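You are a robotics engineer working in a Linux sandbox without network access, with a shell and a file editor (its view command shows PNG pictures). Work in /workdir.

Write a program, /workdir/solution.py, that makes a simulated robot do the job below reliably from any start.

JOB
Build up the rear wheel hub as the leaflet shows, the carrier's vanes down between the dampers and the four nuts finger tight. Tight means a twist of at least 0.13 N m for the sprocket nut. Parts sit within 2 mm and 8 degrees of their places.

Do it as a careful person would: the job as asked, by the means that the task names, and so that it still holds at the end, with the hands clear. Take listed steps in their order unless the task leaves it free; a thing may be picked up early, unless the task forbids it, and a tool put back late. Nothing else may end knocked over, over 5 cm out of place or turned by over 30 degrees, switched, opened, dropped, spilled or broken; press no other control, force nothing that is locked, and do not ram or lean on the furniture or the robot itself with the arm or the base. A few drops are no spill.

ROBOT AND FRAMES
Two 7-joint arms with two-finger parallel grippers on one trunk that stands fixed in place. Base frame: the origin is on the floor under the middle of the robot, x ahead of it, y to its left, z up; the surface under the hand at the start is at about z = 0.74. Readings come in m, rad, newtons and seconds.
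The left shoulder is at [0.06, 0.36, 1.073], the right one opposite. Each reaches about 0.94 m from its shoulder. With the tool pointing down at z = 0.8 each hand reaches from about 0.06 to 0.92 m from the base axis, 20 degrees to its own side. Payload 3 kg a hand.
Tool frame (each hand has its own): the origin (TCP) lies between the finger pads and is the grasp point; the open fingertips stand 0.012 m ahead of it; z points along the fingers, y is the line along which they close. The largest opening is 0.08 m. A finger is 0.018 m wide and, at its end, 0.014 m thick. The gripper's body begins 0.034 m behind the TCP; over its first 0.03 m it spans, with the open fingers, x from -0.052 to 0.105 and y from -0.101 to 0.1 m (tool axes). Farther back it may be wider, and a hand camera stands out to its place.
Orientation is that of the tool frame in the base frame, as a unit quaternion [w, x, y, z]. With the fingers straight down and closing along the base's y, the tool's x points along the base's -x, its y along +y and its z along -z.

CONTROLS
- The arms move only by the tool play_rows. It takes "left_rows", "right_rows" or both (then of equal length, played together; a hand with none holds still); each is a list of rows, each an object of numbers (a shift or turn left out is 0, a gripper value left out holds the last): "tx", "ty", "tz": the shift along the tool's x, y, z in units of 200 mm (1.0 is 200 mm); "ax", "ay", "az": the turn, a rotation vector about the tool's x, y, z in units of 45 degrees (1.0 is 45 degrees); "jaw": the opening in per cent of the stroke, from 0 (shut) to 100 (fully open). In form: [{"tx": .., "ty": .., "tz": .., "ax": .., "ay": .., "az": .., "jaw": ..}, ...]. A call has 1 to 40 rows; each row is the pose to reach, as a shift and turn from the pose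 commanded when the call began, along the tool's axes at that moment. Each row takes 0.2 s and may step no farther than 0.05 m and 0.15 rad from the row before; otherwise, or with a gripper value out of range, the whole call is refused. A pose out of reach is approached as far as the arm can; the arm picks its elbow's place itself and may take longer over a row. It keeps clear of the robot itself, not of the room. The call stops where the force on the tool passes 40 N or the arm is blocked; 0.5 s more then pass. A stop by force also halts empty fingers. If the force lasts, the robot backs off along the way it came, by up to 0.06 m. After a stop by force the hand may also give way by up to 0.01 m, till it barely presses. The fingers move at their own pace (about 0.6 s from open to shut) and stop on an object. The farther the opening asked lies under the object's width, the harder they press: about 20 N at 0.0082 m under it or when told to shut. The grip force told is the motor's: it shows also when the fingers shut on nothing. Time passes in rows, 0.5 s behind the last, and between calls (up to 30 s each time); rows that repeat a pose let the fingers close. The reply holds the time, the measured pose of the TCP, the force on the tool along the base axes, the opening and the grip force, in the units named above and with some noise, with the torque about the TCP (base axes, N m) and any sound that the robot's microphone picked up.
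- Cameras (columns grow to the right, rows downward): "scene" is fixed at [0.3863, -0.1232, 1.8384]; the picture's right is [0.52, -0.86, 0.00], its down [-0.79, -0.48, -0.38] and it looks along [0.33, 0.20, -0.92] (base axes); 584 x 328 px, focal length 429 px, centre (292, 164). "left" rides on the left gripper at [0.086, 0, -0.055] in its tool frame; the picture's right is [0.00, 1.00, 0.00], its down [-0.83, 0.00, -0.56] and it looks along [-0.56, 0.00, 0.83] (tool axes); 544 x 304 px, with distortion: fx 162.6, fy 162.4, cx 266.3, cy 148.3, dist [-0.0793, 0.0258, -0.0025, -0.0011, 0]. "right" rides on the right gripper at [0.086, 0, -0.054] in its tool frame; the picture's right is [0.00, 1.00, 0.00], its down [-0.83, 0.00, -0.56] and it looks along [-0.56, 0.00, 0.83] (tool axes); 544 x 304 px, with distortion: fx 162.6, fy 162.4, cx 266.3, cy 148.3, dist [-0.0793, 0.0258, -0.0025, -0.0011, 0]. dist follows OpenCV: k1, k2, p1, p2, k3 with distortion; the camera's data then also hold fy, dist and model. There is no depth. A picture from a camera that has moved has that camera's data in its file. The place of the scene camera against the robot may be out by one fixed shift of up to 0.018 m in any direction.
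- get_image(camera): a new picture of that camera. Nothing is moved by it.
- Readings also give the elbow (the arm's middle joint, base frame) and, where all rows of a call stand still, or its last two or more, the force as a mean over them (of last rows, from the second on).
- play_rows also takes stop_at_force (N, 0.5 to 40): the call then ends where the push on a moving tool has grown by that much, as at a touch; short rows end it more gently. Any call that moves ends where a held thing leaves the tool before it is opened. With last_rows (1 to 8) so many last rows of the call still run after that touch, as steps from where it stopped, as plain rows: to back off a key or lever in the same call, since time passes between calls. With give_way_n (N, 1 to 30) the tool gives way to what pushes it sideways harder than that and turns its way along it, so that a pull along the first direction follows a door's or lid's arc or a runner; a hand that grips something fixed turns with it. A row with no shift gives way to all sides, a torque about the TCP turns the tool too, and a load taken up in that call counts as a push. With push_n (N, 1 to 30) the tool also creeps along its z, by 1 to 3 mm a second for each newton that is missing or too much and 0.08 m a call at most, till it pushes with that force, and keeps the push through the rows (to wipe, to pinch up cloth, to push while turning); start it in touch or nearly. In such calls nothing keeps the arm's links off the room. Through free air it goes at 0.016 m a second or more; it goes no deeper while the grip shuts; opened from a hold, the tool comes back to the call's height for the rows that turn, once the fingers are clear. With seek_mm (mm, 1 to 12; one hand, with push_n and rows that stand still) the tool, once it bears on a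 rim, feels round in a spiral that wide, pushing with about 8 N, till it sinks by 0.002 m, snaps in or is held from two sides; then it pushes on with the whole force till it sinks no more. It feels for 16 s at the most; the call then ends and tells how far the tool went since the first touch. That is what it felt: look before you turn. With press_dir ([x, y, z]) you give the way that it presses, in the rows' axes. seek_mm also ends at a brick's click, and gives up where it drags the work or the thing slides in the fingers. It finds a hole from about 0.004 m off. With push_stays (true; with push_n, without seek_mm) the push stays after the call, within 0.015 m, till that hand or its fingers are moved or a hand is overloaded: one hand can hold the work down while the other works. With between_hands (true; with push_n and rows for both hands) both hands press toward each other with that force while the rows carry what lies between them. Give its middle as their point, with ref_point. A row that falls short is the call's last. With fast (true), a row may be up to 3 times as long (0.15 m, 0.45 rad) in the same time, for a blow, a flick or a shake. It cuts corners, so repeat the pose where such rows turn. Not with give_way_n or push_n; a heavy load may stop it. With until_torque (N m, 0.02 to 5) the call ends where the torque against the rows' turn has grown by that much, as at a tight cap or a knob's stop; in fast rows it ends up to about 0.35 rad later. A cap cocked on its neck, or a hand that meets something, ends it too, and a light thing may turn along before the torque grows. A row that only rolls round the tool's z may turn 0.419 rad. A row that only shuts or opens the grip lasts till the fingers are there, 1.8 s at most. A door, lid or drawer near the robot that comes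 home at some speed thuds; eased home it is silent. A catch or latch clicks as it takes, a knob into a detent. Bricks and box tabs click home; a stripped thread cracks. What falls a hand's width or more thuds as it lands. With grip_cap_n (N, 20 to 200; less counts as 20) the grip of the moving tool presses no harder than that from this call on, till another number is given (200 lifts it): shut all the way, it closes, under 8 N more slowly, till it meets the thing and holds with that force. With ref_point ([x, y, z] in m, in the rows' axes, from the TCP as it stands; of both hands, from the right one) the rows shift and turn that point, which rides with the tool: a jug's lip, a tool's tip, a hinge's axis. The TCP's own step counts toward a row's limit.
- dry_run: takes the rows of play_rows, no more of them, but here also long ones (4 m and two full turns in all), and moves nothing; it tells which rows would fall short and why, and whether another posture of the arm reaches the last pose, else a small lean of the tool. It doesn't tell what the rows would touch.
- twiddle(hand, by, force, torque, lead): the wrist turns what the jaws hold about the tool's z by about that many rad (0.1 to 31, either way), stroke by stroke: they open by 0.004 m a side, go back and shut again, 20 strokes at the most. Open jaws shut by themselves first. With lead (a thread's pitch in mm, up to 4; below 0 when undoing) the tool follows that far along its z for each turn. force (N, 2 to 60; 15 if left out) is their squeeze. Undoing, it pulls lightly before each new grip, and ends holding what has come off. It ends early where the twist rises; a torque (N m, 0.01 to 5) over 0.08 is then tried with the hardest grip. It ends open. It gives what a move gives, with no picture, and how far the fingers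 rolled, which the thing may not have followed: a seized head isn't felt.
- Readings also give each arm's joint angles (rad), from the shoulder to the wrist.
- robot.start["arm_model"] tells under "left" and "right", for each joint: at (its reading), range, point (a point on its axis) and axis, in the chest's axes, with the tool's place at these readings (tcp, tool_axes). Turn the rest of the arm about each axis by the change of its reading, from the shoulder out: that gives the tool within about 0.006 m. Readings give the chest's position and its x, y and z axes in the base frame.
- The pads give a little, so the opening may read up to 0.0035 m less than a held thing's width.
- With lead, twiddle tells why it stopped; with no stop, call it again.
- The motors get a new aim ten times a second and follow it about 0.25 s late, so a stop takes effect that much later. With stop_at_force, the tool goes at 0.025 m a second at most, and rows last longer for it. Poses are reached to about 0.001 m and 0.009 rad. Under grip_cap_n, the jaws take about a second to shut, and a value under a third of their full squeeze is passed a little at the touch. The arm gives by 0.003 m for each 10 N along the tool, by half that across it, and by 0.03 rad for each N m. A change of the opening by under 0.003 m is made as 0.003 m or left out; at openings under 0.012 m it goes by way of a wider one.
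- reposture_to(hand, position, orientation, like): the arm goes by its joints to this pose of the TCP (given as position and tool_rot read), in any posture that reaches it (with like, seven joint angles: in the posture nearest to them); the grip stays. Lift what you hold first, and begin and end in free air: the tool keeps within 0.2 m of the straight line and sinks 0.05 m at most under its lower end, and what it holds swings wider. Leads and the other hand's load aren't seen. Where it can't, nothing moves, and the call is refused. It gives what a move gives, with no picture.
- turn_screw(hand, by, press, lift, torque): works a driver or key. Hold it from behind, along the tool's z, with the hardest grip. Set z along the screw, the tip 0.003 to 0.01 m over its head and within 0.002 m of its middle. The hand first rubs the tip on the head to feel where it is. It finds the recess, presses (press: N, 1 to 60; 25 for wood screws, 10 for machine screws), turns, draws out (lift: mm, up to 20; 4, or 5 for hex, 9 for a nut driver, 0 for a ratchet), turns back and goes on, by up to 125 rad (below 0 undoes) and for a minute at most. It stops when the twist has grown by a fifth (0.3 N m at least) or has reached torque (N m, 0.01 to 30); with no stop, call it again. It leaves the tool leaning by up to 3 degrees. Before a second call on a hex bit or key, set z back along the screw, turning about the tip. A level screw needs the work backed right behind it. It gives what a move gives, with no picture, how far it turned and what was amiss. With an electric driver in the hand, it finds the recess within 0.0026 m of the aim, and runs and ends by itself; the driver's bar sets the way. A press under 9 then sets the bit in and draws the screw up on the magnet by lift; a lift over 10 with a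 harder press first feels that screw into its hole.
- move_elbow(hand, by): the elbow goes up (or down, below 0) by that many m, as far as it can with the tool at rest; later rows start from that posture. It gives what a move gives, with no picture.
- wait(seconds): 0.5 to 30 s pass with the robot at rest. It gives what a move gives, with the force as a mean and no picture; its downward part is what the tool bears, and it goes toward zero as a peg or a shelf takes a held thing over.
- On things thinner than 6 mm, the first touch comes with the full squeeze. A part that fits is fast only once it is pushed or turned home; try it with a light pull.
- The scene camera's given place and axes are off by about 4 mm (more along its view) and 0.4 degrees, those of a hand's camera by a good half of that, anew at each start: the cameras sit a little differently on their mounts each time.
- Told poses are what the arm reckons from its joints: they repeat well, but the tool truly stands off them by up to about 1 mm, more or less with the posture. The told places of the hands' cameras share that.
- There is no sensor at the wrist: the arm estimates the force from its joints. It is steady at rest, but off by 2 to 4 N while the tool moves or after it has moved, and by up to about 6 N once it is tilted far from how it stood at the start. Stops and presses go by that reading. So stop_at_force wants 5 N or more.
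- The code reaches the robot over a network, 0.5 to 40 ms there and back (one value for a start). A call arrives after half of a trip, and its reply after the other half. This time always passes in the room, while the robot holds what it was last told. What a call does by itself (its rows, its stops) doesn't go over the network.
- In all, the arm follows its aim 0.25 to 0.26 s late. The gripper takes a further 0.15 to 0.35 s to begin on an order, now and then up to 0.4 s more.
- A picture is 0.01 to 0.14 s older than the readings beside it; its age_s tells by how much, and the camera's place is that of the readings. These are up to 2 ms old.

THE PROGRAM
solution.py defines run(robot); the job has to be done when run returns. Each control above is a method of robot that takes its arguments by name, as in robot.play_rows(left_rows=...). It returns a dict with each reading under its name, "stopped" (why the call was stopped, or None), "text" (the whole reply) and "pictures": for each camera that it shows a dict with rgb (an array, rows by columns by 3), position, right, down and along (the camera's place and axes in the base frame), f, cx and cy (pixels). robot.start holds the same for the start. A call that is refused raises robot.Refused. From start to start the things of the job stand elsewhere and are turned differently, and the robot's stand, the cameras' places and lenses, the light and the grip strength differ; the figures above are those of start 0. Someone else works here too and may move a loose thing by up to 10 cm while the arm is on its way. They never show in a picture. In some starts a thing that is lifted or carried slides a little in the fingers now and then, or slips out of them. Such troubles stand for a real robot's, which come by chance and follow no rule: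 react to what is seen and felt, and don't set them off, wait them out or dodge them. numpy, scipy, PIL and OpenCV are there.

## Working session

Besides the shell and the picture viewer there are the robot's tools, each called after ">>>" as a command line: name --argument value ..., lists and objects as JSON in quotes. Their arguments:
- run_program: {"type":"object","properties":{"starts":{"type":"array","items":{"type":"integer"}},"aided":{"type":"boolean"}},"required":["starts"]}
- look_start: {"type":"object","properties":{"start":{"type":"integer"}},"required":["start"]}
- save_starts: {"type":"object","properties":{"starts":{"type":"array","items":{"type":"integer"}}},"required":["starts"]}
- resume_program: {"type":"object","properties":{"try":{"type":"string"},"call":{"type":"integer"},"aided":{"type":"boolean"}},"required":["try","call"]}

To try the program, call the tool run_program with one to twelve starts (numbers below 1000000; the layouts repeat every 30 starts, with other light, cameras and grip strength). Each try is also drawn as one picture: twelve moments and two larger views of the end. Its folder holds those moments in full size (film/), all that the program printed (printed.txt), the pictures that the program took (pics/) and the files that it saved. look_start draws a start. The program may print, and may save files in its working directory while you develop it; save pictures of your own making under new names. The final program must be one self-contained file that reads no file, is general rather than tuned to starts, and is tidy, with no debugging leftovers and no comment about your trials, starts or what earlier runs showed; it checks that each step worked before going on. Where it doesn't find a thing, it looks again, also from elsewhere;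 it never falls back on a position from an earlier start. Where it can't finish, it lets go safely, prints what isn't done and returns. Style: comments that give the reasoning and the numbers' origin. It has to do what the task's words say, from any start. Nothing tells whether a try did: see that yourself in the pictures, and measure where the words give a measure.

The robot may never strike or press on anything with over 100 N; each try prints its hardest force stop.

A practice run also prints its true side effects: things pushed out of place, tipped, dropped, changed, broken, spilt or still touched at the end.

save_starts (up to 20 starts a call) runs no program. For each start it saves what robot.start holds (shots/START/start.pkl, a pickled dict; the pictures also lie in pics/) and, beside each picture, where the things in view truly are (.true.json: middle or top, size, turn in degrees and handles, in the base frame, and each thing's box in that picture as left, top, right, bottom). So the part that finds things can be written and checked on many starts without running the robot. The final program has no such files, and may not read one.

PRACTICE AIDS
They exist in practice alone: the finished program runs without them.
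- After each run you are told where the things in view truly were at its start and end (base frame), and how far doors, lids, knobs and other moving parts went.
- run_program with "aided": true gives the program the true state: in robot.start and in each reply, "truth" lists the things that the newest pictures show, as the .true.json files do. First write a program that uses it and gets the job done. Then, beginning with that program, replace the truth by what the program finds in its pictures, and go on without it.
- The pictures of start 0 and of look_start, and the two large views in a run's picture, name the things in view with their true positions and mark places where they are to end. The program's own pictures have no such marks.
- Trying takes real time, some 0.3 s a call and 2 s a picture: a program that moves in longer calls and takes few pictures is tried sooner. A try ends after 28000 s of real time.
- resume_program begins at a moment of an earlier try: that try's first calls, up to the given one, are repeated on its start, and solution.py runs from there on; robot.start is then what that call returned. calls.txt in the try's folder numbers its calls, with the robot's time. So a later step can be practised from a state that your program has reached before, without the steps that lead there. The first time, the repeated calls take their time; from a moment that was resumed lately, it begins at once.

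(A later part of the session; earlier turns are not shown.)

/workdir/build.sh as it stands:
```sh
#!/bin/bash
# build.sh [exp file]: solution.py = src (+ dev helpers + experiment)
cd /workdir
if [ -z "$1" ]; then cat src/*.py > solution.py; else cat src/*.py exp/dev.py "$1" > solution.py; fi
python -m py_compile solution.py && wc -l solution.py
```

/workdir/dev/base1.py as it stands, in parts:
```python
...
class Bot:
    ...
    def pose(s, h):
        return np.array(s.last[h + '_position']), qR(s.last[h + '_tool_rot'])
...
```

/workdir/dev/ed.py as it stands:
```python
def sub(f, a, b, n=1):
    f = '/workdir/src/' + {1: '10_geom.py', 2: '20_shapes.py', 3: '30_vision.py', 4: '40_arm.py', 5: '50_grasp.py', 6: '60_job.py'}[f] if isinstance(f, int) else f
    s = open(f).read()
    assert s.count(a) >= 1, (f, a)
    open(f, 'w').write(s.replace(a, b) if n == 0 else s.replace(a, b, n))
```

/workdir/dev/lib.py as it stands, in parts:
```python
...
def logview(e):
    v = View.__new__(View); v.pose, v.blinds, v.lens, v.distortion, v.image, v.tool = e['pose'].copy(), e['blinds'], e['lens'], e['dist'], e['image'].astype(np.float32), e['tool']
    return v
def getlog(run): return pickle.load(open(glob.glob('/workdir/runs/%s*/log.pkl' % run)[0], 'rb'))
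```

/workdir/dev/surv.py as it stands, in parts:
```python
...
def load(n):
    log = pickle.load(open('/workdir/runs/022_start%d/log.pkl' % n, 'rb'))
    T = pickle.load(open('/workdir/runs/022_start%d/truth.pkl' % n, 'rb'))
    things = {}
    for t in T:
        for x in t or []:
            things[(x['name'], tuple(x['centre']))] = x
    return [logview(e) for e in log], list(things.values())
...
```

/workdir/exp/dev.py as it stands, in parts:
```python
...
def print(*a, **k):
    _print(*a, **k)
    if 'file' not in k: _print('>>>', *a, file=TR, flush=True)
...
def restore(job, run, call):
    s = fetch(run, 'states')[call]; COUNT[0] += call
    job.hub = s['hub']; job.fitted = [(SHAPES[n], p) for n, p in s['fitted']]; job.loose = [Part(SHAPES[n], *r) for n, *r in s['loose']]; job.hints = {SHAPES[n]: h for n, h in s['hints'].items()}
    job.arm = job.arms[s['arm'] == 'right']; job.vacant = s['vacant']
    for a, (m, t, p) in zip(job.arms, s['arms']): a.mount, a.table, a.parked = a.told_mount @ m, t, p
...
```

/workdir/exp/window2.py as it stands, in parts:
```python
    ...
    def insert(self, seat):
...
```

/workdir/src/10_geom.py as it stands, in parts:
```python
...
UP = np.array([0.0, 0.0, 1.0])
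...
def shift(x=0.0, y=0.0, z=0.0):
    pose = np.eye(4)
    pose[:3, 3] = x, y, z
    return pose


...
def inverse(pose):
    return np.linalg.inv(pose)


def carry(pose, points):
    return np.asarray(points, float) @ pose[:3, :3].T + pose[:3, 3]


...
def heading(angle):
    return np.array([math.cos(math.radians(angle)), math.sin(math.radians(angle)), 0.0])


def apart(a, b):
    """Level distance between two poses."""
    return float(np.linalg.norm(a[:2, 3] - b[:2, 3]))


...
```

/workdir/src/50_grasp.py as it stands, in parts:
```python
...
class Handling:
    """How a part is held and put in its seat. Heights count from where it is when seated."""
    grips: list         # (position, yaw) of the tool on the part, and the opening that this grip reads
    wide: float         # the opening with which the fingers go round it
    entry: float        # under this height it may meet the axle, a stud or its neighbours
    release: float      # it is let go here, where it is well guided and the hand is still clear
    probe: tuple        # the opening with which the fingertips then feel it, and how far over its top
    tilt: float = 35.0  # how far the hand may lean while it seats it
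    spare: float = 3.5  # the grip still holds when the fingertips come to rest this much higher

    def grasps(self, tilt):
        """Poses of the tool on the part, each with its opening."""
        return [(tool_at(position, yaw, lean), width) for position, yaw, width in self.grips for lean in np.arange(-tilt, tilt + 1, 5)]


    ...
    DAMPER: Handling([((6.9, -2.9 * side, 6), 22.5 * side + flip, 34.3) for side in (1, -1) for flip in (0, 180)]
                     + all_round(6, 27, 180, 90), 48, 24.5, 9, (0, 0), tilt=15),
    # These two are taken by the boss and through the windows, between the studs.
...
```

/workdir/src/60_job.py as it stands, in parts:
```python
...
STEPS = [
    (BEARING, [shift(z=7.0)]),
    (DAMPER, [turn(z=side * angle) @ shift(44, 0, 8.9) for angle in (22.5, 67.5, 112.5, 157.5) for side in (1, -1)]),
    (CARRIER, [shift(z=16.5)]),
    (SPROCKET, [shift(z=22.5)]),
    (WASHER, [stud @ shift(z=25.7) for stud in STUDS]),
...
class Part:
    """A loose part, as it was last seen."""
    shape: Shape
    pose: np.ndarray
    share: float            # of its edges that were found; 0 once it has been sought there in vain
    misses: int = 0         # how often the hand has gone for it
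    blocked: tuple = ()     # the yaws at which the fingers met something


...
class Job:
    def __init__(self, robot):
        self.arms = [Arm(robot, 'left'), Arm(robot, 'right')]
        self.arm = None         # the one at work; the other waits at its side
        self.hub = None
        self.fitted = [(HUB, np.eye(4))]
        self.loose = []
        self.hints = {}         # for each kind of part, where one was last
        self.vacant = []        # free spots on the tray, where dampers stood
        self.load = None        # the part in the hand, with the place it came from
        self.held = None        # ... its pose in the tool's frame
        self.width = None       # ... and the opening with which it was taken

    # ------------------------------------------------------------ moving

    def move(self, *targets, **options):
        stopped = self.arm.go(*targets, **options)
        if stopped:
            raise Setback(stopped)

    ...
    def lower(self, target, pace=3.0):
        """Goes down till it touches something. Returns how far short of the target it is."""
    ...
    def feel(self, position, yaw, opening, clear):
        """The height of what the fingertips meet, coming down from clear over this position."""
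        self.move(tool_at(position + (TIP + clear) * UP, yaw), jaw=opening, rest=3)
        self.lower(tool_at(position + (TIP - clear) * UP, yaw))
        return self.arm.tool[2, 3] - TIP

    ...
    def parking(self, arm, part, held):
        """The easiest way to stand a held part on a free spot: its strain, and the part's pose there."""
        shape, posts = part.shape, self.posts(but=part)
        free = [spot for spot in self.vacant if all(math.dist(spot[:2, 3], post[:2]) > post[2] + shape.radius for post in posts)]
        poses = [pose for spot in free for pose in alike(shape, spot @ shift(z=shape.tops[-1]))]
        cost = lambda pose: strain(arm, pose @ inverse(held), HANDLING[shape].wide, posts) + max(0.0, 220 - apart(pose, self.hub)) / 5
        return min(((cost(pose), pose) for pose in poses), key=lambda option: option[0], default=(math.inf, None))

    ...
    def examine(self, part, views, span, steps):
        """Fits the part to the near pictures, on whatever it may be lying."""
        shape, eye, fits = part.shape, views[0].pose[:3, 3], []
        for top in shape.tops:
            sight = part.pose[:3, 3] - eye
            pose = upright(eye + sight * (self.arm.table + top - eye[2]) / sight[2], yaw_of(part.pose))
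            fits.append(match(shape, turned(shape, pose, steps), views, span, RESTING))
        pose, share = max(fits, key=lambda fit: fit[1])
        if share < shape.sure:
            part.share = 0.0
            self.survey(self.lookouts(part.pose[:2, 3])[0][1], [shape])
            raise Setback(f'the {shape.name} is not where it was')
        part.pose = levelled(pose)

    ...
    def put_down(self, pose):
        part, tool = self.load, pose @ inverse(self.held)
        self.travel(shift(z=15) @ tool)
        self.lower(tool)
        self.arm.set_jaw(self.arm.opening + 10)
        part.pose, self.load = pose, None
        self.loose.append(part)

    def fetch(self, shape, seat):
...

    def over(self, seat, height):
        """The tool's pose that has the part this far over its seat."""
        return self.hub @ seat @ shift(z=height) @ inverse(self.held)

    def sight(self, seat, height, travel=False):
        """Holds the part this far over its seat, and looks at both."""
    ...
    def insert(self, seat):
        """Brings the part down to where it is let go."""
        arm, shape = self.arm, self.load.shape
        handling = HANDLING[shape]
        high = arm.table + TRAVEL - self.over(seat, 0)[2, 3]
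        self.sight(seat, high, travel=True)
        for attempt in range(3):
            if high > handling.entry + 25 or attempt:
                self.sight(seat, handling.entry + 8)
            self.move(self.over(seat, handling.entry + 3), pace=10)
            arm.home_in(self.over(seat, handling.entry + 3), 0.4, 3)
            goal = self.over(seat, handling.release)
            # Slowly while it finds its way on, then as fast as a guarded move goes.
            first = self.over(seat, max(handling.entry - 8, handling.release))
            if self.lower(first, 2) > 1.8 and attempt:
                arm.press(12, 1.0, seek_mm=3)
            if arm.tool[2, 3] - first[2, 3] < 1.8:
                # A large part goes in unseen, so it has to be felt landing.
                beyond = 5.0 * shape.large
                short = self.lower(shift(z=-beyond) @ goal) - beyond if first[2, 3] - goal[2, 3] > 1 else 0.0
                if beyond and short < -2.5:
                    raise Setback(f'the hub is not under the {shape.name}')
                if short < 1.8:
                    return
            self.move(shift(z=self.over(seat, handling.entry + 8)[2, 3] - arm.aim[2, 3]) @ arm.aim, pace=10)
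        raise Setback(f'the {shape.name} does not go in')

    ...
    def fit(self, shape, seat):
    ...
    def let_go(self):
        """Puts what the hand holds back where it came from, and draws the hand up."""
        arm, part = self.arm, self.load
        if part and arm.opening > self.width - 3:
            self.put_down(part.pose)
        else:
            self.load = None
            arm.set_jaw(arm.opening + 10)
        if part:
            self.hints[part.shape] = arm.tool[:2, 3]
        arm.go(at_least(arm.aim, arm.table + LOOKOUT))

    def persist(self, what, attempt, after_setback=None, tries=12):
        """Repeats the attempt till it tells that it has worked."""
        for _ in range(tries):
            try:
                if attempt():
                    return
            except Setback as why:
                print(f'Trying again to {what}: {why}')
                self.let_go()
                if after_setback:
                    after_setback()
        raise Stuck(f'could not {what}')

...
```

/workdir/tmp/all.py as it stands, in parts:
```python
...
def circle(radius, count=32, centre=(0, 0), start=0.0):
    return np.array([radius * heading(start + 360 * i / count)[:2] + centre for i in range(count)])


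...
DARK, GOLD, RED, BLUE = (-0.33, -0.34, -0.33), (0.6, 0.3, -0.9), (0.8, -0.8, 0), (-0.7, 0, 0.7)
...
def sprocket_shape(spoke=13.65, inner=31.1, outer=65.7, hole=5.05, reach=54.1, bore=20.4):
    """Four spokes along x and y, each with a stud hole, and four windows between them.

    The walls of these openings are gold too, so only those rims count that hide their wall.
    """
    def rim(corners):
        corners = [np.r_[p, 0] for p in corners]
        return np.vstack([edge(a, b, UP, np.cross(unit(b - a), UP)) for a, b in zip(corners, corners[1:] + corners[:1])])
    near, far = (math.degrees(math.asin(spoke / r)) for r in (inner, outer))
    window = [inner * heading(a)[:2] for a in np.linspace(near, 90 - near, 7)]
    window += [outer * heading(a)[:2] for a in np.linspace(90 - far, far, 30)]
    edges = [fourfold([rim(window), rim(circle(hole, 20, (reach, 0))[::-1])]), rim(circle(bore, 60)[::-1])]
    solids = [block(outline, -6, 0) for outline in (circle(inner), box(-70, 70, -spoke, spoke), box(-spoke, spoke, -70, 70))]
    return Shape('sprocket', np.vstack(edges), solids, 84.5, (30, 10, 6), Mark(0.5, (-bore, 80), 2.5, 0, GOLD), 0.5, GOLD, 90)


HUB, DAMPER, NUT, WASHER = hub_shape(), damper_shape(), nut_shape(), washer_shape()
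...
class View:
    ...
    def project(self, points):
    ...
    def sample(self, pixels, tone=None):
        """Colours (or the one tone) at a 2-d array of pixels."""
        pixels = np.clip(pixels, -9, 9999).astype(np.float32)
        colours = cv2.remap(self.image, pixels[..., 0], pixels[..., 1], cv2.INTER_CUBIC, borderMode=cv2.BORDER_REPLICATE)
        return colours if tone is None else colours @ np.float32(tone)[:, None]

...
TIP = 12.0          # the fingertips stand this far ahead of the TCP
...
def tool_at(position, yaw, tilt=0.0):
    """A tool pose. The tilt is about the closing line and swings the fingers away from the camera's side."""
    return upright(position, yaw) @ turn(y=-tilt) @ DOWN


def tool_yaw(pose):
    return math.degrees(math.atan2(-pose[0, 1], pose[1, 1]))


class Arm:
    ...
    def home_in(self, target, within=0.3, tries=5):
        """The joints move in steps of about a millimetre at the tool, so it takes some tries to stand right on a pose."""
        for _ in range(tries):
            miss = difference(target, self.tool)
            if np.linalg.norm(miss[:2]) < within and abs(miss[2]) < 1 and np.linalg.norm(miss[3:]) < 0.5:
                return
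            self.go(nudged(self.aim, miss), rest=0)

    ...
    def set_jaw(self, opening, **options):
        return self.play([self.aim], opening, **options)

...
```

View /workdir/tmp/a.png

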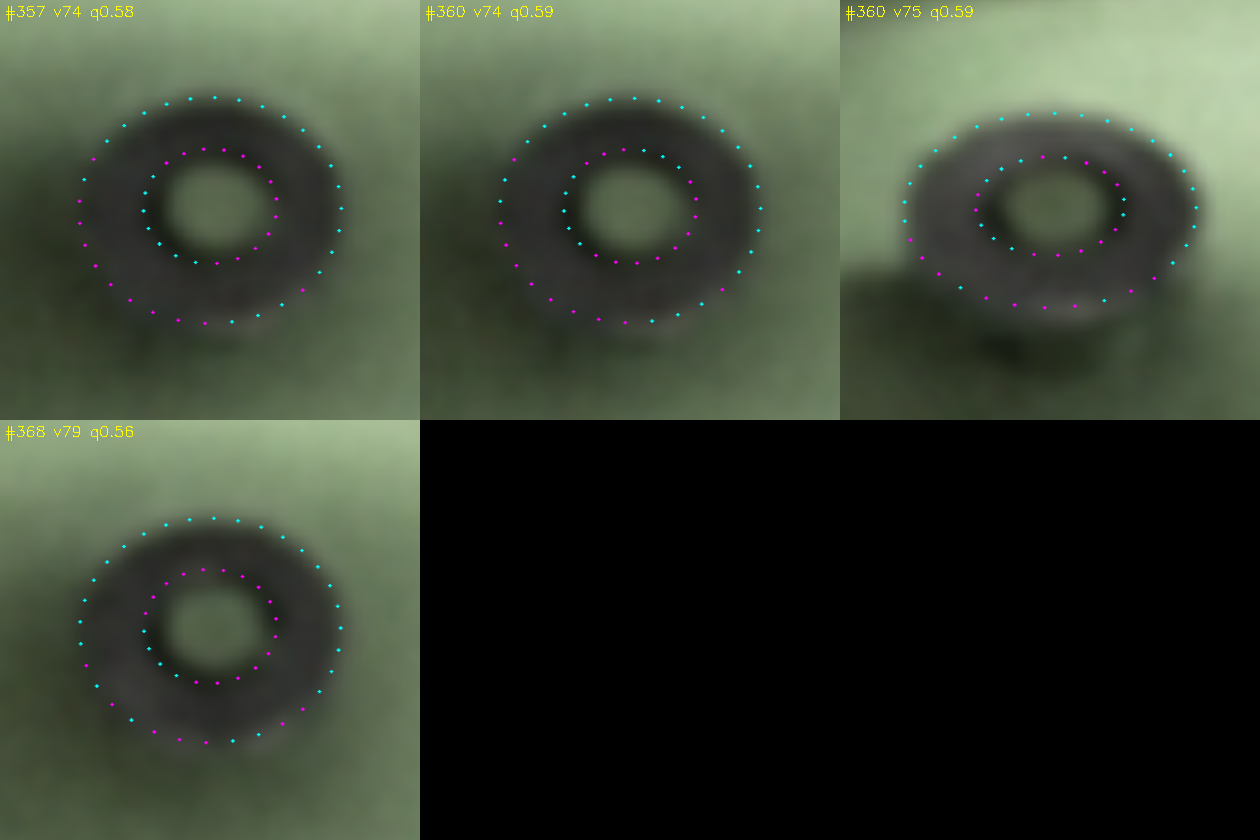

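```bash
cd /workdir/dev && python - <<'EOF'
from ed import sub
sub(2, "GOLD), 0.5, GOLD, 90)", "GOLD), 0.4, GOLD, 90)")
sub(6, "    blocked: tuple = ()     # the yaws at which the fingers met something", "    blocked: tuple = ()     # the hand's yaws at which it wasn't seen well, or the fingers met something")
sub(6, '''        if share < shape.sure:
            part.share = 0.0
''', '''        # A shadow or a slant can blot out edges. So a part that turns up here again is seen from another side and
        # judged less strictly; the width of the grip has the last word.
        if share < shape.sure - 0.05 * min(part.misses - 1, 4):
            part.share = 0.0
            part.blocked += (tool_yaw(views[0].tool),)
''')
sub(6, '''        self.lower(tool_at(position + (TIP - clear) * UP, yaw))
''', '''        self.lower(tool_at(position + (TIP - clear) * UP, yaw), 2)
''')
sub(6, '''        """Puts what the hand holds back where it came from, and draws the hand up."""
        arm, part = self.arm, self.load
        if part and arm.opening > self.width - 3:
            self.put_down(part.pose)
''', '''        """Puts back what the hand holds, and draws the hand up."""
        arm, part = self.arm, self.load
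        if part and arm.opening > self.width - 3:
            # A washer may have tipped in the grip. It would stay so on its peg, but falls level on the tray.
            spot = self.parking(arm, part, self.held)[1] if part.shape is WASHER else None
            self.put_down(part.pose if spot is None else spot)
''')
sub(6, '''        part.pose, self.load = pose, None
        self.loose.append(part)
''', '''        self.loose.append(Part(part.shape, pose, part.share))
        self.hints[part.shape], self.load = pose[:2, 3], None
''')
sub(6, '''        else:
            self.load = None
            arm.set_jaw(arm.opening + 10)
        if part:
            self.hints[part.shape] = arm.tool[:2, 3]
''', '''        else:
            self.load = None
            arm.set_jaw(arm.opening + 10)
''')
sub(6, '''    def over(self, seat, height):
        """The tool's pose that has the part this far over its seat."""
        return self.hub @ seat @ shift(z=height) @ inverse(self.held)
''', '''    def over(self, seat, height, nearer=0.0):
        """The tool's pose that has the part this far over its seat, and so much nearer to the camera's side."""
        tool = self.hub @ seat @ shift(z=height) @ inverse(self.held)
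        return shift(*-nearer * heading(tool_yaw(tool))) @ tool
''')
sub(6, '''        for attempt in range(3):
            if high > handling.entry + 25 or attempt:
                self.sight(seat, handling.entry + 8)
            self.move(self.over(seat, handling.entry + 3), pace=10)
            arm.home_in(self.over(seat, handling.entry + 3), 0.4, 3)
            goal = self.over(seat, handling.release)
            # Slowly while it finds its way on, then as fast as a guarded move goes.
            first = self.over(seat, max(handling.entry - 8, handling.release))
''', '''        # A picture tells least along its line of sight, so that is where further attempts are spread.
        for attempt, spread in enumerate((0.0, 0.7, -0.7)):
            if high > handling.entry + 25 or attempt:
                self.sight(seat, handling.entry + 8)
            # Slowly while it finds its way on, then as fast as a guarded move goes.
            heights = handling.entry + 3, max(handling.entry - 8, handling.release), handling.release
            start, first, goal = (self.over(seat, height, handling.nearer + spread) for height in heights)
            self.move(start, pace=10)
            arm.home_in(start, 0.4, 3)
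''')
sub(5, '''    spare: float = 3.5  # the grip still holds when the fingertips come to rest this much higher
''', '''    spare: float = 3.5  # the grip still holds when the fingertips come to rest this much higher
    nearer: float = 0.0  # it goes in most readily this far on the camera's side of where the seat is seen
''')
sub(5, "(0, 0), tilt=15),", "(0, 0), tilt=15, nearer=0.7),")
sub(6, "after_setback=None, tries=12", "after_setback=None, tries=16")
EOF
cd /workdir; grep -n "hints" src/60_job.py; cat > exp/aslant.py <<'EOF'


def body_(robot):
    job = Job(robot); restore(job, '031_start59', 994)
    for shape, seat in [(WASHER, s) for s in STEPS[4][1][2:]] + [(NUT, s) for s in STEPS[5][1][:1]]:
        job.persist('fit', lambda: job.fit(shape, seat))
EOF
./build.sh exp/aslant.py; sed -n 990,996p runs/031_start59/calls.txt | cut -c1-120
```

```text
59:        self.hints = {}         # for each kind of part, where one was last
147:        promise = lambda part: part.share - 0.15 * part.misses - math.dist(part.pose[:2, 3], self.hints[shape]) / 1000
148:        for looks, (sweep, tool) in enumerate(self.lookouts(self.hints[shape])):
265:            self.hints[shape] = 740, start + (280 if shape in (DAMPER, WASHER, NUT) else -280)
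353:        self.hints[shape] = part.pose[:2, 3]
364:        self.hints[part.shape], self.load = pose[:2, 3], None
1438 solution.py
990 1266.2 s play_rows
991 1270.1 s play_rows
992 1272.0 s play_rows
993 1272.9 s play_rows
994 1274.6 s play_rows
995 1277.2 s play_rows
996 1277.2 s get_image
```

```bash
cd /workdir/dev && python - <<'EOF'
from ed import sub
sub(6, '''        self.loose.append(Part(part.shape, pose, part.share))
        self.hints[part.shape], self.load = pose[:2, 3], None
''', '''        part.pose, part.blocked, self.load = pose, (), None
        self.loose.append(part)
''')
sub(6, '''            self.load = None
            arm.set_jaw(arm.opening + 10)
''', '''            self.load = None
            arm.set_jaw(arm.opening + 10)
        if part:    # put down or lost, it lies about under the hand
            self.hints[part.shape] = arm.tool[:2, 3]
''')
EOF
cd /workdir; ./build.sh exp/aslant.py
```

```text
1440 solution.py
```

>>> resume_program --try "031_start59" --call 994

```text
start 59: the program ran to its end; ended at 2177 s after 619 calls; force stops 0; side effects: none; picture: runs/032_start59/film.png
truly, at the start (base frame, m): rear wheel hub middle [0.836, 0.055, 0.803], turned -86.0 degrees; wheel bearing middle [0.622, -0.268, 0.751], turned 10.0 degrees; rubber damper middle [0.633, 0.458, 0.756], turned -122.0 degrees; rubber damper middle [0.627, 0.379, 0.756], turned -6.0 degrees; rubber damper middle [0.627, 0.311, 0.756], turned 7.0 degrees; rubber damper middle [0.627, 0.243, 0.756], turned -2.0 degrees; rubber damper middle [0.695, 0.447, 0.756], turned 0.0 degrees; rubber damper middle [0.686, 0.395, 0.756], turned 85.0 degrees; rubber damper middle [0.695, 0.311, 0.756], turned 7.0 degrees; rubber damper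 middle [0.695, 0.243, 0.756], turned -2.0 degrees; sprocket carrier middle [0.656, -0.136, 0.767], turned -90.0 degrees; gold sprocket middle [0.786, -0.267, 0.767], turned -90.0 degrees; steel washer middle [0.825, 0.435, 0.753], turned -90.0 degrees; steel washer middle [0.825, 0.375, 0.753], turned -90.0 degrees; steel washer middle [0.825, 0.315, 0.753], turned -90.0 degrees; steel washer middle [0.825, 0.255, 0.753], turned -90.0 degrees
truly, at the end (base frame, m): rear wheel hub middle [0.643, 0.055, 0.803], turned -86.0 degrees; rubber damper middle [0.623, 0.095, 0.804], turned 117.0 degrees; rubber damper middle [0.663, 0.015, 0.804], turned -64.0 degrees; rubber damper middle [0.601, 0.068, 0.804], turned 162.0 degrees; rubber damper middle [0.629, 0.012, 0.804], turned -109.0 degrees; sprocket carrier middle [0.643, 0.055, 0.823], turned -85.0 degrees; gold sprocket middle [0.644, 0.055, 0.827], turned -86.0 degrees; steel washer middle [0.639, 0.109, 0.831], turned -115.0 degrees; steel washer middle [0.59, 0.05, 0.831], turned -138.0 degrees; steel washer middle [0.697, 0.059, 0.831], turned -114.0 degrees; steel washer middle [0.832, 0.251, 0.752], turned -90.0 degrees; blue axle collar middle [0.82, -0.11, 0.751], turned -90.0 degrees; sprocket nut middle [0.764, 0.434, 0.749], turned -90.0 degrees; sprocket nut middle [0.764, 0.374, 0.749], turned -90.0 degrees; sprocket nut middle [0.763, 0.314, 0.749], turned -90.0 degrees; sprocket nut middle [0.763, 0.254, 0.749], turned -90.0 degrees
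Trying again to fit: the washer is not where it was
Trying again to fit: the washer is not where it was
Trying again to fit: the washer is not where it was
Trying again to fit: the grip on the washer is 14.4 wide
Trying again to fit: the washer is not where it was
Trying again to fit: the washer is not where it was
Trying again to fit: the washer is not where it was
Trying again to fit: the washer is not where it was
Trying again to fit: the washer is not where it was
Trying again to fit: the washer is not where it was
Trying again to fit: the washer is not where it was
Trying again to fit: the washer is not where it was
Trying again to fit: the washer is out of reach
Trying again to fit: the washer is out of reach
Trying again to fit: the washer is not where it was
Trying again to fit: the washer is not where it was
Trying again to fit: the washer is not where it was
Trying again to fit: the washer is not where it was
Trying again to fit: the washer is not where it was
Trying again to fit: the washer is not where it was
Traceback (most recent call last):
  File "solution.py", line 1429, in run
    globals().get('body_', _run)(robot)
    ~~~~~~~~~~~~~~~~~~~~~~~~~~~~^^^^^^^
  File "solution.py", line 1440, in body_
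    job.persist('fit', lambda: job.fit(shape, seat))
    ~~~~~~~~~~~^^^^^^^^^^^^^^^^^^^^^^^^^^^^^^^^^^^^^
  File "solution.py", line 1329, in persist
    raise Stuck(f'could not {what}')
<run_path>.Stuck: could not fit

real 1623 s, sim 2177 s, 1613 calls, 258 looks
```

```bash
cd /workdir && grep '>>>\|== fit\|examine\|see_load\|lower ->\|washer find \[[0-9]*\] \[8[23].\.[0-9]* *2[456]' runs/032_start59/trace.txt | awk '/examine/{n++; if (n%3!=1) next} {print}' | cut -c1-120 | head -120
```

```text
== fit washer [-54.   0.  26.] call 996 real 982 loose hub0 bea0 dam0 car0 spr0 was2 nut4 col1
   fit#0 washer examine [0] [822.2  376.45 755.52] yaw 0.00 lean [0.01 0.01] q 0.29
   fit#8 washer find [1] [822.33 260.09 755.75] yaw 0.00 lean [-0.01  0.  ] q 0.46
>>> Trying again to fit: the washer is not where it was
== fit washer [-54.   0.  26.] call 1003 real 989 loose hub0 bea0 dam0 car0 spr0 was3 nut4 col1
   fit#12 washer examine [2] [815.7  315.   755.41] yaw 0.00 lean [0.01 0.  ] q 0.29
>>> Trying again to fit: the washer is not where it was
== fit washer [-54.   0.  26.] call 1010 real 996 loose hub0 bea0 dam0 car0 spr0 was2 nut4 col1
   fit#24 washer examine [4] [829.1  254.34 755.32] yaw 0.01 lean [ 0.01 -0.  ] q 0.25
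   fit#33 washer find [5] [821.72 252.33 756.15] yaw -0.00 lean [-0.02  0.01] q 0.42
>>> Trying again to fit: the washer is not where it was
== fit washer [-54.   0.  26.] call 1017 real 1002 loose hub0 bea0 dam0 car0 spr0 was1 nut4 col1
   fit#50 washer find [7] [821.13 258.32 755.95] yaw 0.01 lean [-0.01 -0.01] q 0.46
   fit#54 washer examine [8] [826.64 373.7  755.22] yaw -0.00 lean [ 0.02 -0.  ] q 0.50
   fit#57 washer examine [8, 9] [826.65 373.65 755.33] yaw -0.00 lean [ 0.03 -0.  ] q 0.46
   lower -> 0.17
>>> Trying again to fit: the grip on the washer is 14.4 wide
== fit washer [-54.   0.  26.] call 1029 real 1014 loose hub0 bea0 dam0 car0 spr0 was1 nut4 col1
   fit#74 washer find [11] [822.64 252.43 756.27] yaw -0.00 lean [-0.02  0.01] q 0.52
   fit#93 washer find [13] [823.6  247.1  756.26] yaw 0.00 lean [-0.01 -0.03] q 0.44
   fit#96 washer examine [14] [825.04 372.46 756.06] yaw -0.00 lean [-0.02 -0.03] q 0.88
   fit#99 washer examine [14, 15] [824.78 372.36 756.84] yaw -0.00 lean [0.01 0.02] q 0.77
   lower -> -0.54
   fit#102 washer see_load [16] [-0.3  -0.05 -0.2 ] yaw -45.00 lean [-0.12 -0.11] q 0.50
   fit#103 washer see_load [17] [-0.    0.   -0.32] yaw -45.00 lean [-0.1   0.09] q 0.78
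   fit#105 washer see_load [18] [-0.    0.   -0.08] yaw -45.00 lean [-0.15  0.11] q 0.81
   lower -> 0.24
   lower -> 0.04
   lower -> 12.00
== fit washer [ -0. -54.  26.] call 1058 real 1044 loose hub0 bea0 dam0 car0 spr0 was0 nut4 col1
   fit#118 washer find [20] [823.41 260.48 755.62] yaw 0.00 lean [0.   0.01] q 0.42
   fit#125 washer find [21] [824.14 253.31 755.68] yaw 0.00 lean [ 0. -0.] q 0.54
   fit#146 washer find [24] [823.96 247.84 756.  ] yaw 0.00 lean [-0.02 -0.02] q 0.42
   fit#202 washer find [32] [829.11 255.56 747.59] yaw -0.00 lean [0.01 0.01] q 0.44
   fit#205 washer examine [33] [824.93 317.7  755.4 ] yaw -0.00 lean [-0. -0.] q 0.23
>>> Trying again to fit: the washer is not where it was
== fit washer [ -0. -54.  26.] call 1096 real 1081 loose hub0 bea0 dam0 car0 spr0 was0 nut4 col1
   fit#232 washer find [37] [822.91 252.27 756.04] yaw -0.00 lean [-0.01  0.01] q 0.52
   fit#254 washer find [40] [822.69 246.23 756.06] yaw 0.00 lean [-0.   -0.02] q 0.65
   fit#309 washer find [48] [829.15 255.41 747.29] yaw -0.00 lean [0. 0.] q 0.46
   fit#316 washer find [49] [829.56 253.78 747.2 ] yaw -0.00 lean [0.01 0.01] q 0.44
   fit#320 washer examine [50] [824.73 434.9  755.63] yaw 0.00 lean [-0.   -0.01] q 0.40
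   fit#327 washer find [51] [823.45 260.39 755.57] yaw 0.00 lean [-0.    0.01] q 0.46
>>> Trying again to fit: the washer is not where it was
== fit washer [ -0. -54.  26.] call 1135 real 1120 loose hub0 bea0 dam0 car0 spr0 was0 nut4 col1
   fit#341 washer find [53] [822.72 264.43 755.66] yaw 0.00 lean [-0.01 -0.01] q 0.42
   fit#348 washer find [54] [823.82 254.52 755.44] yaw 0.00 lean [-0.01 -0.  ] q 0.54
   fit#431 washer find [66] [830.22 254.89 746.76] yaw -0.00 lean [ 0.01 -0.01] q 0.44
   fit#435 washer examine [67] [825.31 431.24 755.57] yaw -0.00 lean [0.01 0.01] q 0.42
   fit#438 washer examine [67, 68] [822.08 429.82 754.86] yaw 0.00 lean [0.05 0.03] q 0.27
>>> Trying again to fit: the washer is not where it was
== fit washer [ -0. -54.  26.] call 1176 real 1159 loose hub0 bea0 dam0 car0 spr0 was1 nut4 col1
   fit#452 washer find [70] [823.41 258.39 755.38] yaw 0.00 lean [-0.   -0.01] q 0.46
   fit#466 washer find [72] [822.81 252.42 756.27] yaw -0.00 lean [-0.01  0.01] q 0.46
   fit#543 washer find [83] [829.91 254.61 746.9 ] yaw 0.00 lean [0.01 0.  ] q 0.42
   fit#550 washer find [84] [826.01 252.2  746.64] yaw -0.00 lean [ 0.02 -0.01] q 0.68
   fit#553 washer examine [85] [ 733.77 -567.75  755.39] yaw -0.00 lean [-0.01 -0.  ] q 0.17
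>>> Trying again to fit: the washer is not where it was
== fit washer [ -0. -54.  26.] call 1216 real 1200 loose hub0 bea0 dam0 car0 spr0 was0 nut4 col1
   fit#567 washer find [87] [822.75 260.09 756.36] yaw 0.00 lean [-0.01  0.01] q 0.42
   fit#574 washer find [88] [823.02 264.34 756.17] yaw 0.00 lean [-0.02  0.01] q 0.44
   fit#581 washer find [89] [822.74 252.25 756.09] yaw -0.00 lean [-0.01  0.01] q 0.54
   fit#602 washer find [92] [823.7  247.96 755.78] yaw 0.00 lean [-0.02 -0.02] q 0.44
   fit#658 washer find [100] [829.45 254.15 747.13] yaw 0.00 lean [-0.   -0.01] q 0.48
   fit#659 washer find [100] [826.25 315.43 746.65] yaw 0.00 lean [0.01 0.  ] q 0.42
   fit#664 washer find [101] [825.46 251.39 747.03] yaw 0.00 lean [-0. -0.] q 0.48
   fit#673 washer find [102] [830.38 252.27 746.75] yaw -0.00 lean [ 0.01 -0.01] q 0.42
   fit#675 washer examine [103] [823.41 250.08 755.71] yaw -0.00 lean [-0.    0.01] q 0.38
>>> Trying again to fit: the washer is not where it was
== fit washer [ -0. -54.  26.] call 1258 real 1242 loose hub0 bea0 dam0 car0 spr0 was0 nut4 col1
   fit#696 washer find [106] [823.29 260.5  755.18] yaw -0.00 lean [-0.  0.] q 0.42
   fit#725 washer find [110] [823.01 246.57 756.1 ] yaw -0.00 lean [-0.02 -0.01] q 0.48
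   fit#783 washer examine [119] [824.64 371.4  755.56] yaw -0.00 lean [-0.01  0.  ] q 0.48
   fit#790 washer find [120] [822.96 259.19 755.85] yaw 0.00 lean [-0.  0.] q 0.44
>>> Trying again to fit: the washer is not where it was
== fit washer [ -0. -54.  26.] call 1295 real 1276 loose hub0 bea0 dam0 car0 spr0 was0 nut4 col1
   fit#804 washer find [122] [823.4  260.61 755.64] yaw -0.00 lean [-0.01  0.01] q 0.42
   fit#810 washer find [123] [823.66 253.42 755.87] yaw -0.00 lean [-0.01  0.01] q 0.48
   fit#891 washer examine [135] [824.8  311.38 755.62] yaw 0.00 lean [-0.01  0.01] q 0.46
   fit#894 washer examine [135, 136] [826.72 311.75 755.52] yaw 0.00 lean [0.03 0.01] q 0.26
>>> Trying again to fit: the washer is not where it was
== fit washer [ -0. -54.  26.] call 1334 real 1312 loose hub0 bea0 dam0 car0 spr0 was0 nut4 col1
   fit#920 washer find [140] [824.58 253.2  755.34] yaw 0.00 lean [ 0.01 -0.  ] q 0.42
   fit#943 washer find [143] [822.73 246.07 755.57] yaw -0.00 lean [0.01 0.01] q 0.42
   fit#999 washer find [151] [829.72 254.17 747.05] yaw -0.00 lean [0. 0.] q 0.46
   fit#1002 washer examine [152] [825.12 311.4  755.3 ] yaw 0.00 lean [ 0.   -0.01] q 0.27
   fit#1005 washer examine [152, 153] [827.72 314.35 755.91] yaw 0.00 lean [ 0.01 -0.01] q 0.26
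   fit#1012 washer find [154] [822.7  257.86 756.65] yaw 0.01 lean [-0.02  0.  ] q 0.46
>>> Trying again to fit: the washer is not where it was
== fit washer [ -0. -54.  26.] call 1373 real 1353 loose hub0 bea0 dam0 car0 spr0 was2 nut4 col1
   fit#1019 washer find [155] [823.32 259.27 755.72] yaw 0.00 lean [-0.01  0.  ] q 0.44
   fit#1032 washer find [157] [822.66 252.27 756.21] yaw -0.00 lean [-0.01  0.01] q 0.50
>>> Trying again to fit: the washer is out of reach
== fit washer [ -0. -54.  26.] call 1389 real 1370 loose hub0 bea0 dam0 car0 spr0 was3 nut4 col1
   fit#1075 washer find [163] [823.02 260.42 755.36] yaw -0.00 lean [0.   0.01] q 0.44
   fit#1103 washer find [167] [823.46 246.62 755.92] yaw 0.00 lean [-0.01 -0.03] q 0.54
>>> Trying again to fit: the washer is out of reach
== fit washer [ -0. -54.  26.] call 1418 real 1407 loose hub0 bea0 dam0 car0 spr0 was3 nut4 col1
   fit#1166 washer find [176] [823.15 263.72 756.42] yaw 0.00 lean [-0.01  0.01] q 0.52
   fit#1173 washer find [177] [822.43 252.18 756.16] yaw -0.00 lean [-0.01  0.01] q 0.50
   fit#1250 washer find [188] [830.09 254.28 746.79] yaw -0.00 lean [ 0.02 -0.01] q 0.52
   fit#1253 washer examine [189] [822.68 315.23 755.39] yaw -0.00 lean [0.   0.01] q 0.33
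   fit#1256 washer examine [189, 190] [822.94 312.19 756.44] yaw -0.00 lean [-0.01  0.01] q 0.32
   fit#1262 washer find [191] [823.1  257.23 756.34] yaw 0.00 lean [-0.02  0.01] q 0.42
>>> Trying again to fit: the washer is not where it was
== fit washer [ -0. -54.  26.] call 1458 real 1451 loose hub0 bea0 dam0 car0 spr0 was4 nut4 col1
   fit#1277 washer find [193] [823.41 261.14 755.69] yaw 0.00 lean [-0.01  0.  ] q 0.50
   fit#1284 washer find [194] [823.19 252.23 755.99] yaw -0.00 lean [-0.01  0.01] q 0.46
   fit#1364 washer examine [206] [826.17 437.26 755.09] yaw -0.00 lean [ 0.01 -0.01] q 0.19
>>> Trying again to fit: the washer is not where it was
== fit washer [ -0. -54.  26.] call 1495 real 1493 loose hub0 bea0 dam0 car0 spr0 was4 nut4 col1
   fit#1391 washer find [210] [823.51 252.81 755.79] yaw -0.00 lean [-0.01  0.  ] q 0.46
   fit#1469 washer find [221] [830.16 254.3  747.  ] yaw 0.00 lean [0.01 0.  ] q 0.48
   fit#1477 washer examine [223] [826.02 370.36 755.48] yaw -0.00 lean [-0. -0.] q 0.44
   fit#1484 washer find [224] [823.94 258.11 755.66] yaw 0.00 lean [-0. -0.] q 0.44
>>> Trying again to fit: the washer is not where it was
== fit washer [ -0. -54.  26.] call 1534 real 1535 loose hub0 bea0 dam0 car0 spr0 was5 nut4 col1
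   fit#1498 washer find [226] [823.06 260.75 755.73] yaw -0.00 lean [-0.01  0.01] q 0.46
   fit#1505 washer find [227] [822.21 251.07 756.02] yaw -0.01 lean [-0.02  0.01] q 0.42
   fit#1522 washer examine [230] [825.24 429.33 755.42] yaw -0.00 lean [-0.    0.01] q 0.52
```

```bash
cd /workdir/dev && cat > hue.py <<'EOF'
from lib import *
import collections
rows = collections.defaultdict(list)
def feats(pose, view):
    rings = [np.c_[circle(r), np.zeros(32)] for r in (2.0, 0.8 * 11, 22)]
    return np.median(view.sample(view.project(carry(pose, rings))), axis=1).clip(1)
def add(label, f, L):
    v = logview(L[f['views'][0]]); m, t, a = feats(f['pose'], v)
    ch = lambda c: c / c.sum()
    rows[label].append((m.sum() / a.sum(), t.sum() / a.sum(), 100 * np.abs(ch(t) - ch(a)).sum(), f['q']))
for run in ['032_start59']:
    L = getlog(run); F = pickle.load(open('/workdir/runs/%s/fits.pkl' % run, 'rb'))
    for k, f in enumerate(F):
        if f['shape'] == 'washer' and 'find' in f['who'] and f['q'] >= 0.42 and k > 110:
            x, y = f['pose'][:2, 3]
            lab = 'aslant' if math.dist((x, y), (826, 254)) < 14 else 'peg' if abs(x - 825) < 12 and 300 < y < 450 else 'nut' if abs(x - 762) < 14 and 240 < y < 450 else 'other'
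            add(lab, f, L)
for run in sorted(glob.glob('/workdir/runs/02[67]*')):
    L = pickle.load(open(run + '/log.pkl', 'rb')); F = pickle.load(open(run + '/fits.pkl', 'rb'))
    true = {s: [f['pose'] for f in F if f['shape'] == s and 'examine' in f['who'] and 'find' not in f['who'] and len(f['views']) == 2] for s in ('washer', 'nut')}
    for f in F[:260]:
        if f['shape'] == 'washer' and 'find' in f['who'] and f['q'] >= 0.42:
            add('washer' if any(apart(p, f['pose']) < 8 for p in true['washer']) else 'nut2' if any(apart(p, f['pose']) < 12 for p in true['nut']) else 'other2', f, L)
np.set_printoptions(precision=2, suppress=True, linewidth=200)
for k, v in rows.items():
    v = np.array(v); print(k, len(v))
    for name, c in zip(('mid', 'top', 'chroma', 'q'), v.T): print('   ', name, np.percentile(c, [0, 5, 25, 50, 75, 95, 100]))
EOF
python hue.py
```

```text
nut 244
    mid [0.01 0.01 0.05 0.11 0.23 0.39 0.42]
    top [0.17 0.22 0.36 0.61 0.69 0.89 0.92]
    chroma [0.13 0.27 1.17 2.27 3.14 4.12 5.82]
    q [0.42 0.42 0.44 0.49 0.56 0.65 0.73]
aslant 53
    mid [0.21 0.26 0.38 0.43 0.54 0.61 0.76]
    top [0.39 0.41 0.47 0.49 0.53 0.59 0.64]
    chroma [0.4  0.95 1.62 2.51 3.64 5.19 6.16]
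    q [0.42 0.42 0.43 0.46 0.5  0.54 0.68]
other 101
    mid [0.05 0.06 0.07 0.14 0.36 1.01 1.27]
    top [0.21 0.23 0.31 0.39 0.48 0.95 0.99]
    chroma [ 0.18  1.16 24.72 43.23 51.74 62.23 63.96]
    q [0.42 0.42 0.44 0.5  0.58 0.62 0.65]
peg 22
    mid [0.18 0.57 0.66 0.7  0.84 1.01 1.04]
    top [0.77 0.78 0.8  0.83 0.86 0.92 0.93]
    chroma [0.35 0.43 0.76 1.34 2.19 2.85 3.21]
    q [0.42 0.42 0.42 0.44 0.46 0.52 0.54]
washer 88
    mid [0.62 0.79 0.91 0.96 1.01 1.06 1.13]
    top [0.5  0.55 0.64 0.73 0.77 0.93 0.97]
    chroma [0.28 1.14 2.48 3.42 4.16 5.53 6.1 ]
    q [0.42 0.46 0.52 0.6  0.65 0.73 0.81]
nut2 40
    mid [0.02 0.03 0.06 0.12 0.25 0.34 0.52]
    top [0.2  0.23 0.33 0.4  0.66 0.77 0.84]
    chroma [0.17 0.39 0.91 1.87 2.82 3.45 4.87]
    q [0.42 0.42 0.44 0.46 0.5  0.56 0.62]
other2 28
    mid [0.1  0.1  0.12 0.3  0.59 1.43 1.48]
    top [0.29 0.31 0.34 0.54 0.9  1.08 1.31]
    chroma [ 1.14  1.43  3.38 15.31 47.11 56.22 60.76]
    q [0.42 0.42 0.42 0.44 0.46 0.52 0.52]
```

```bash
cd /workdir/dev && python - <<'EOF'
from ed import sub
sub(2, "0.7 < middle.sum() / around.sum() < 1.3", "0.45 < middle.sum() / around.sum() < 1.3")
sub(6, '''        self.insert(seat)
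        self.load = None
''', '''        self.insert(seat)
        part, self.load = self.load, None
''')
sub(6, '''        self.fitted.append((shape, seat))
        return True
''', '''        self.fitted.append((shape, seat))
        if shape is WASHER:     # its empty peg can pass for a washer, so that place is tried last
            self.loose.append(Part(shape, part.pose, 0.0, misses=10))
        return True
''')
EOF
cd /workdir; sed -i "s/    for shape, seat in \[(WASHER/    job.loose += [Part(WASHER, upright((824.5, y, 755.5)), 0.0, 10) for y in (314.6, 434.5)]\n&/" exp/aslant.py; cat exp/aslant.py; ./build.sh exp/aslant.py
```

```text
def body_(robot):
    job = Job(robot); restore(job, '031_start59', 994)
    job.loose += [Part(WASHER, upright((824.5, y, 755.5)), 0.0, 10) for y in (314.6, 434.5)]
    for shape, seat in [(WASHER, s) for s in STEPS[4][1][2:]] + [(NUT, s) for s in STEPS[5][1][:1]]:
        job.persist('fit', lambda: job.fit(shape, seat))
1443 solution.py
```

>>> resume_program --try "031_start59" --call 994

```text
start 59: the program ran to its end; ended at 1550 s after 208 calls; force stops 0; side effects: none; picture: runs/033_start59/film.png
truly, at the start (base frame, m): rear wheel hub middle [0.836, 0.055, 0.803], turned -86.0 degrees; wheel bearing middle [0.622, -0.268, 0.751], turned 10.0 degrees; rubber damper middle [0.633, 0.458, 0.756], turned -122.0 degrees; rubber damper middle [0.627, 0.379, 0.756], turned -6.0 degrees; rubber damper middle [0.627, 0.311, 0.756], turned 7.0 degrees; rubber damper middle [0.627, 0.243, 0.756], turned -2.0 degrees; rubber damper middle [0.695, 0.447, 0.756], turned 0.0 degrees; rubber damper middle [0.686, 0.395, 0.756], turned 85.0 degrees; rubber damper middle [0.695, 0.311, 0.756],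 turned 7.0 degrees; rubber damper middle [0.695, 0.243, 0.756], turned -2.0 degrees; sprocket carrier middle [0.656, -0.136, 0.767], turned -90.0 degrees; gold sprocket middle [0.786, -0.267, 0.767], turned -90.0 degrees; steel washer middle [0.825, 0.435, 0.753], turned -90.0 degrees; steel washer middle [0.825, 0.375, 0.753], turned -90.0 degrees; steel washer middle [0.825, 0.315, 0.753], turned -90.0 degrees; steel washer middle [0.825, 0.255, 0.753], turned -90.0 degrees
truly, at the end (base frame, m): rear wheel hub middle [0.643, 0.055, 0.803], turned -86.0 degrees; rubber damper middle [0.623, 0.095, 0.804], turned 117.0 degrees; rubber damper middle [0.663, 0.015, 0.804], turned -64.0 degrees; rubber damper middle [0.601, 0.068, 0.804], turned 161.0 degrees; rubber damper middle [0.629, 0.012, 0.804], turned -109.0 degrees; sprocket carrier middle [0.643, 0.055, 0.823], turned -85.0 degrees; gold sprocket middle [0.644, 0.055, 0.827], turned -86.0 degrees; steel washer middle [0.639, 0.109, 0.831], turned -115.0 degrees; steel washer middle [0.84, 0.35, 0.745], turned 130.0 degrees; steel washer middle [0.697, 0.058, 0.831], turned -114.0 degrees; steel washer middle [0.837, 0.249, 0.752], turned -90.0 degrees; blue axle collar middle [0.82, -0.11, 0.751], turned -90.0 degrees; sprocket nut middle [0.771, 0.431, 0.749], turned -91.0 degrees; sprocket nut middle [0.77, 0.372, 0.749], turned -91.0 degrees; sprocket nut middle [0.769, 0.312, 0.749], turned -91.0 degrees; sprocket nut middle [0.768, 0.252, 0.749], turned -91.0 degrees
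Trying again to fit: the washer is not where it was
Trying again to fit: the washer is not where it was
Trying again to fit: the washer is not where it was
Trying again to fit: the washer is not where it was
Trying again to fit: the washer is not where it was
Trying again to fit: the washer is not where it was
Trying again to fit: the washer is not where it was
Trying again to fit: the washer is not where it was
Trying again to fit: the grip on the washer is 14.0 wide
Trying again to fit: the fingers met something by the washer
Trying again to fit: the fingers met something by the washer
Trying again to fit: the fingers met something by the washer
Trying again to fit: the fingers met something by the washer
Trying again to fit: the fingers met something by the washer
Trying again to fit: the fingers met something by the washer
Trying again to fit: the fingers met something by the washer
Traceback (most recent call last):
  File "solution.py", line 1431, in run
    globals().get('body_', _run)(robot)
    ~~~~~~~~~~~~~~~~~~~~~~~~~~~~^^^^^^^
  File "solution.py", line 1443, in body_
    job.persist('fit', lambda: job.fit(shape, seat))
    ~~~~~~~~~~~^^^^^^^^^^^^^^^^^^^^^^^^^^^^^^^^^^^^^
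  File "solution.py", line 1331, in persist
    raise Stuck(f'could not {what}')
<run_path>.Stuck: could not fit

real 204 s, sim 1550 s, 1202 calls, 75 looks
```

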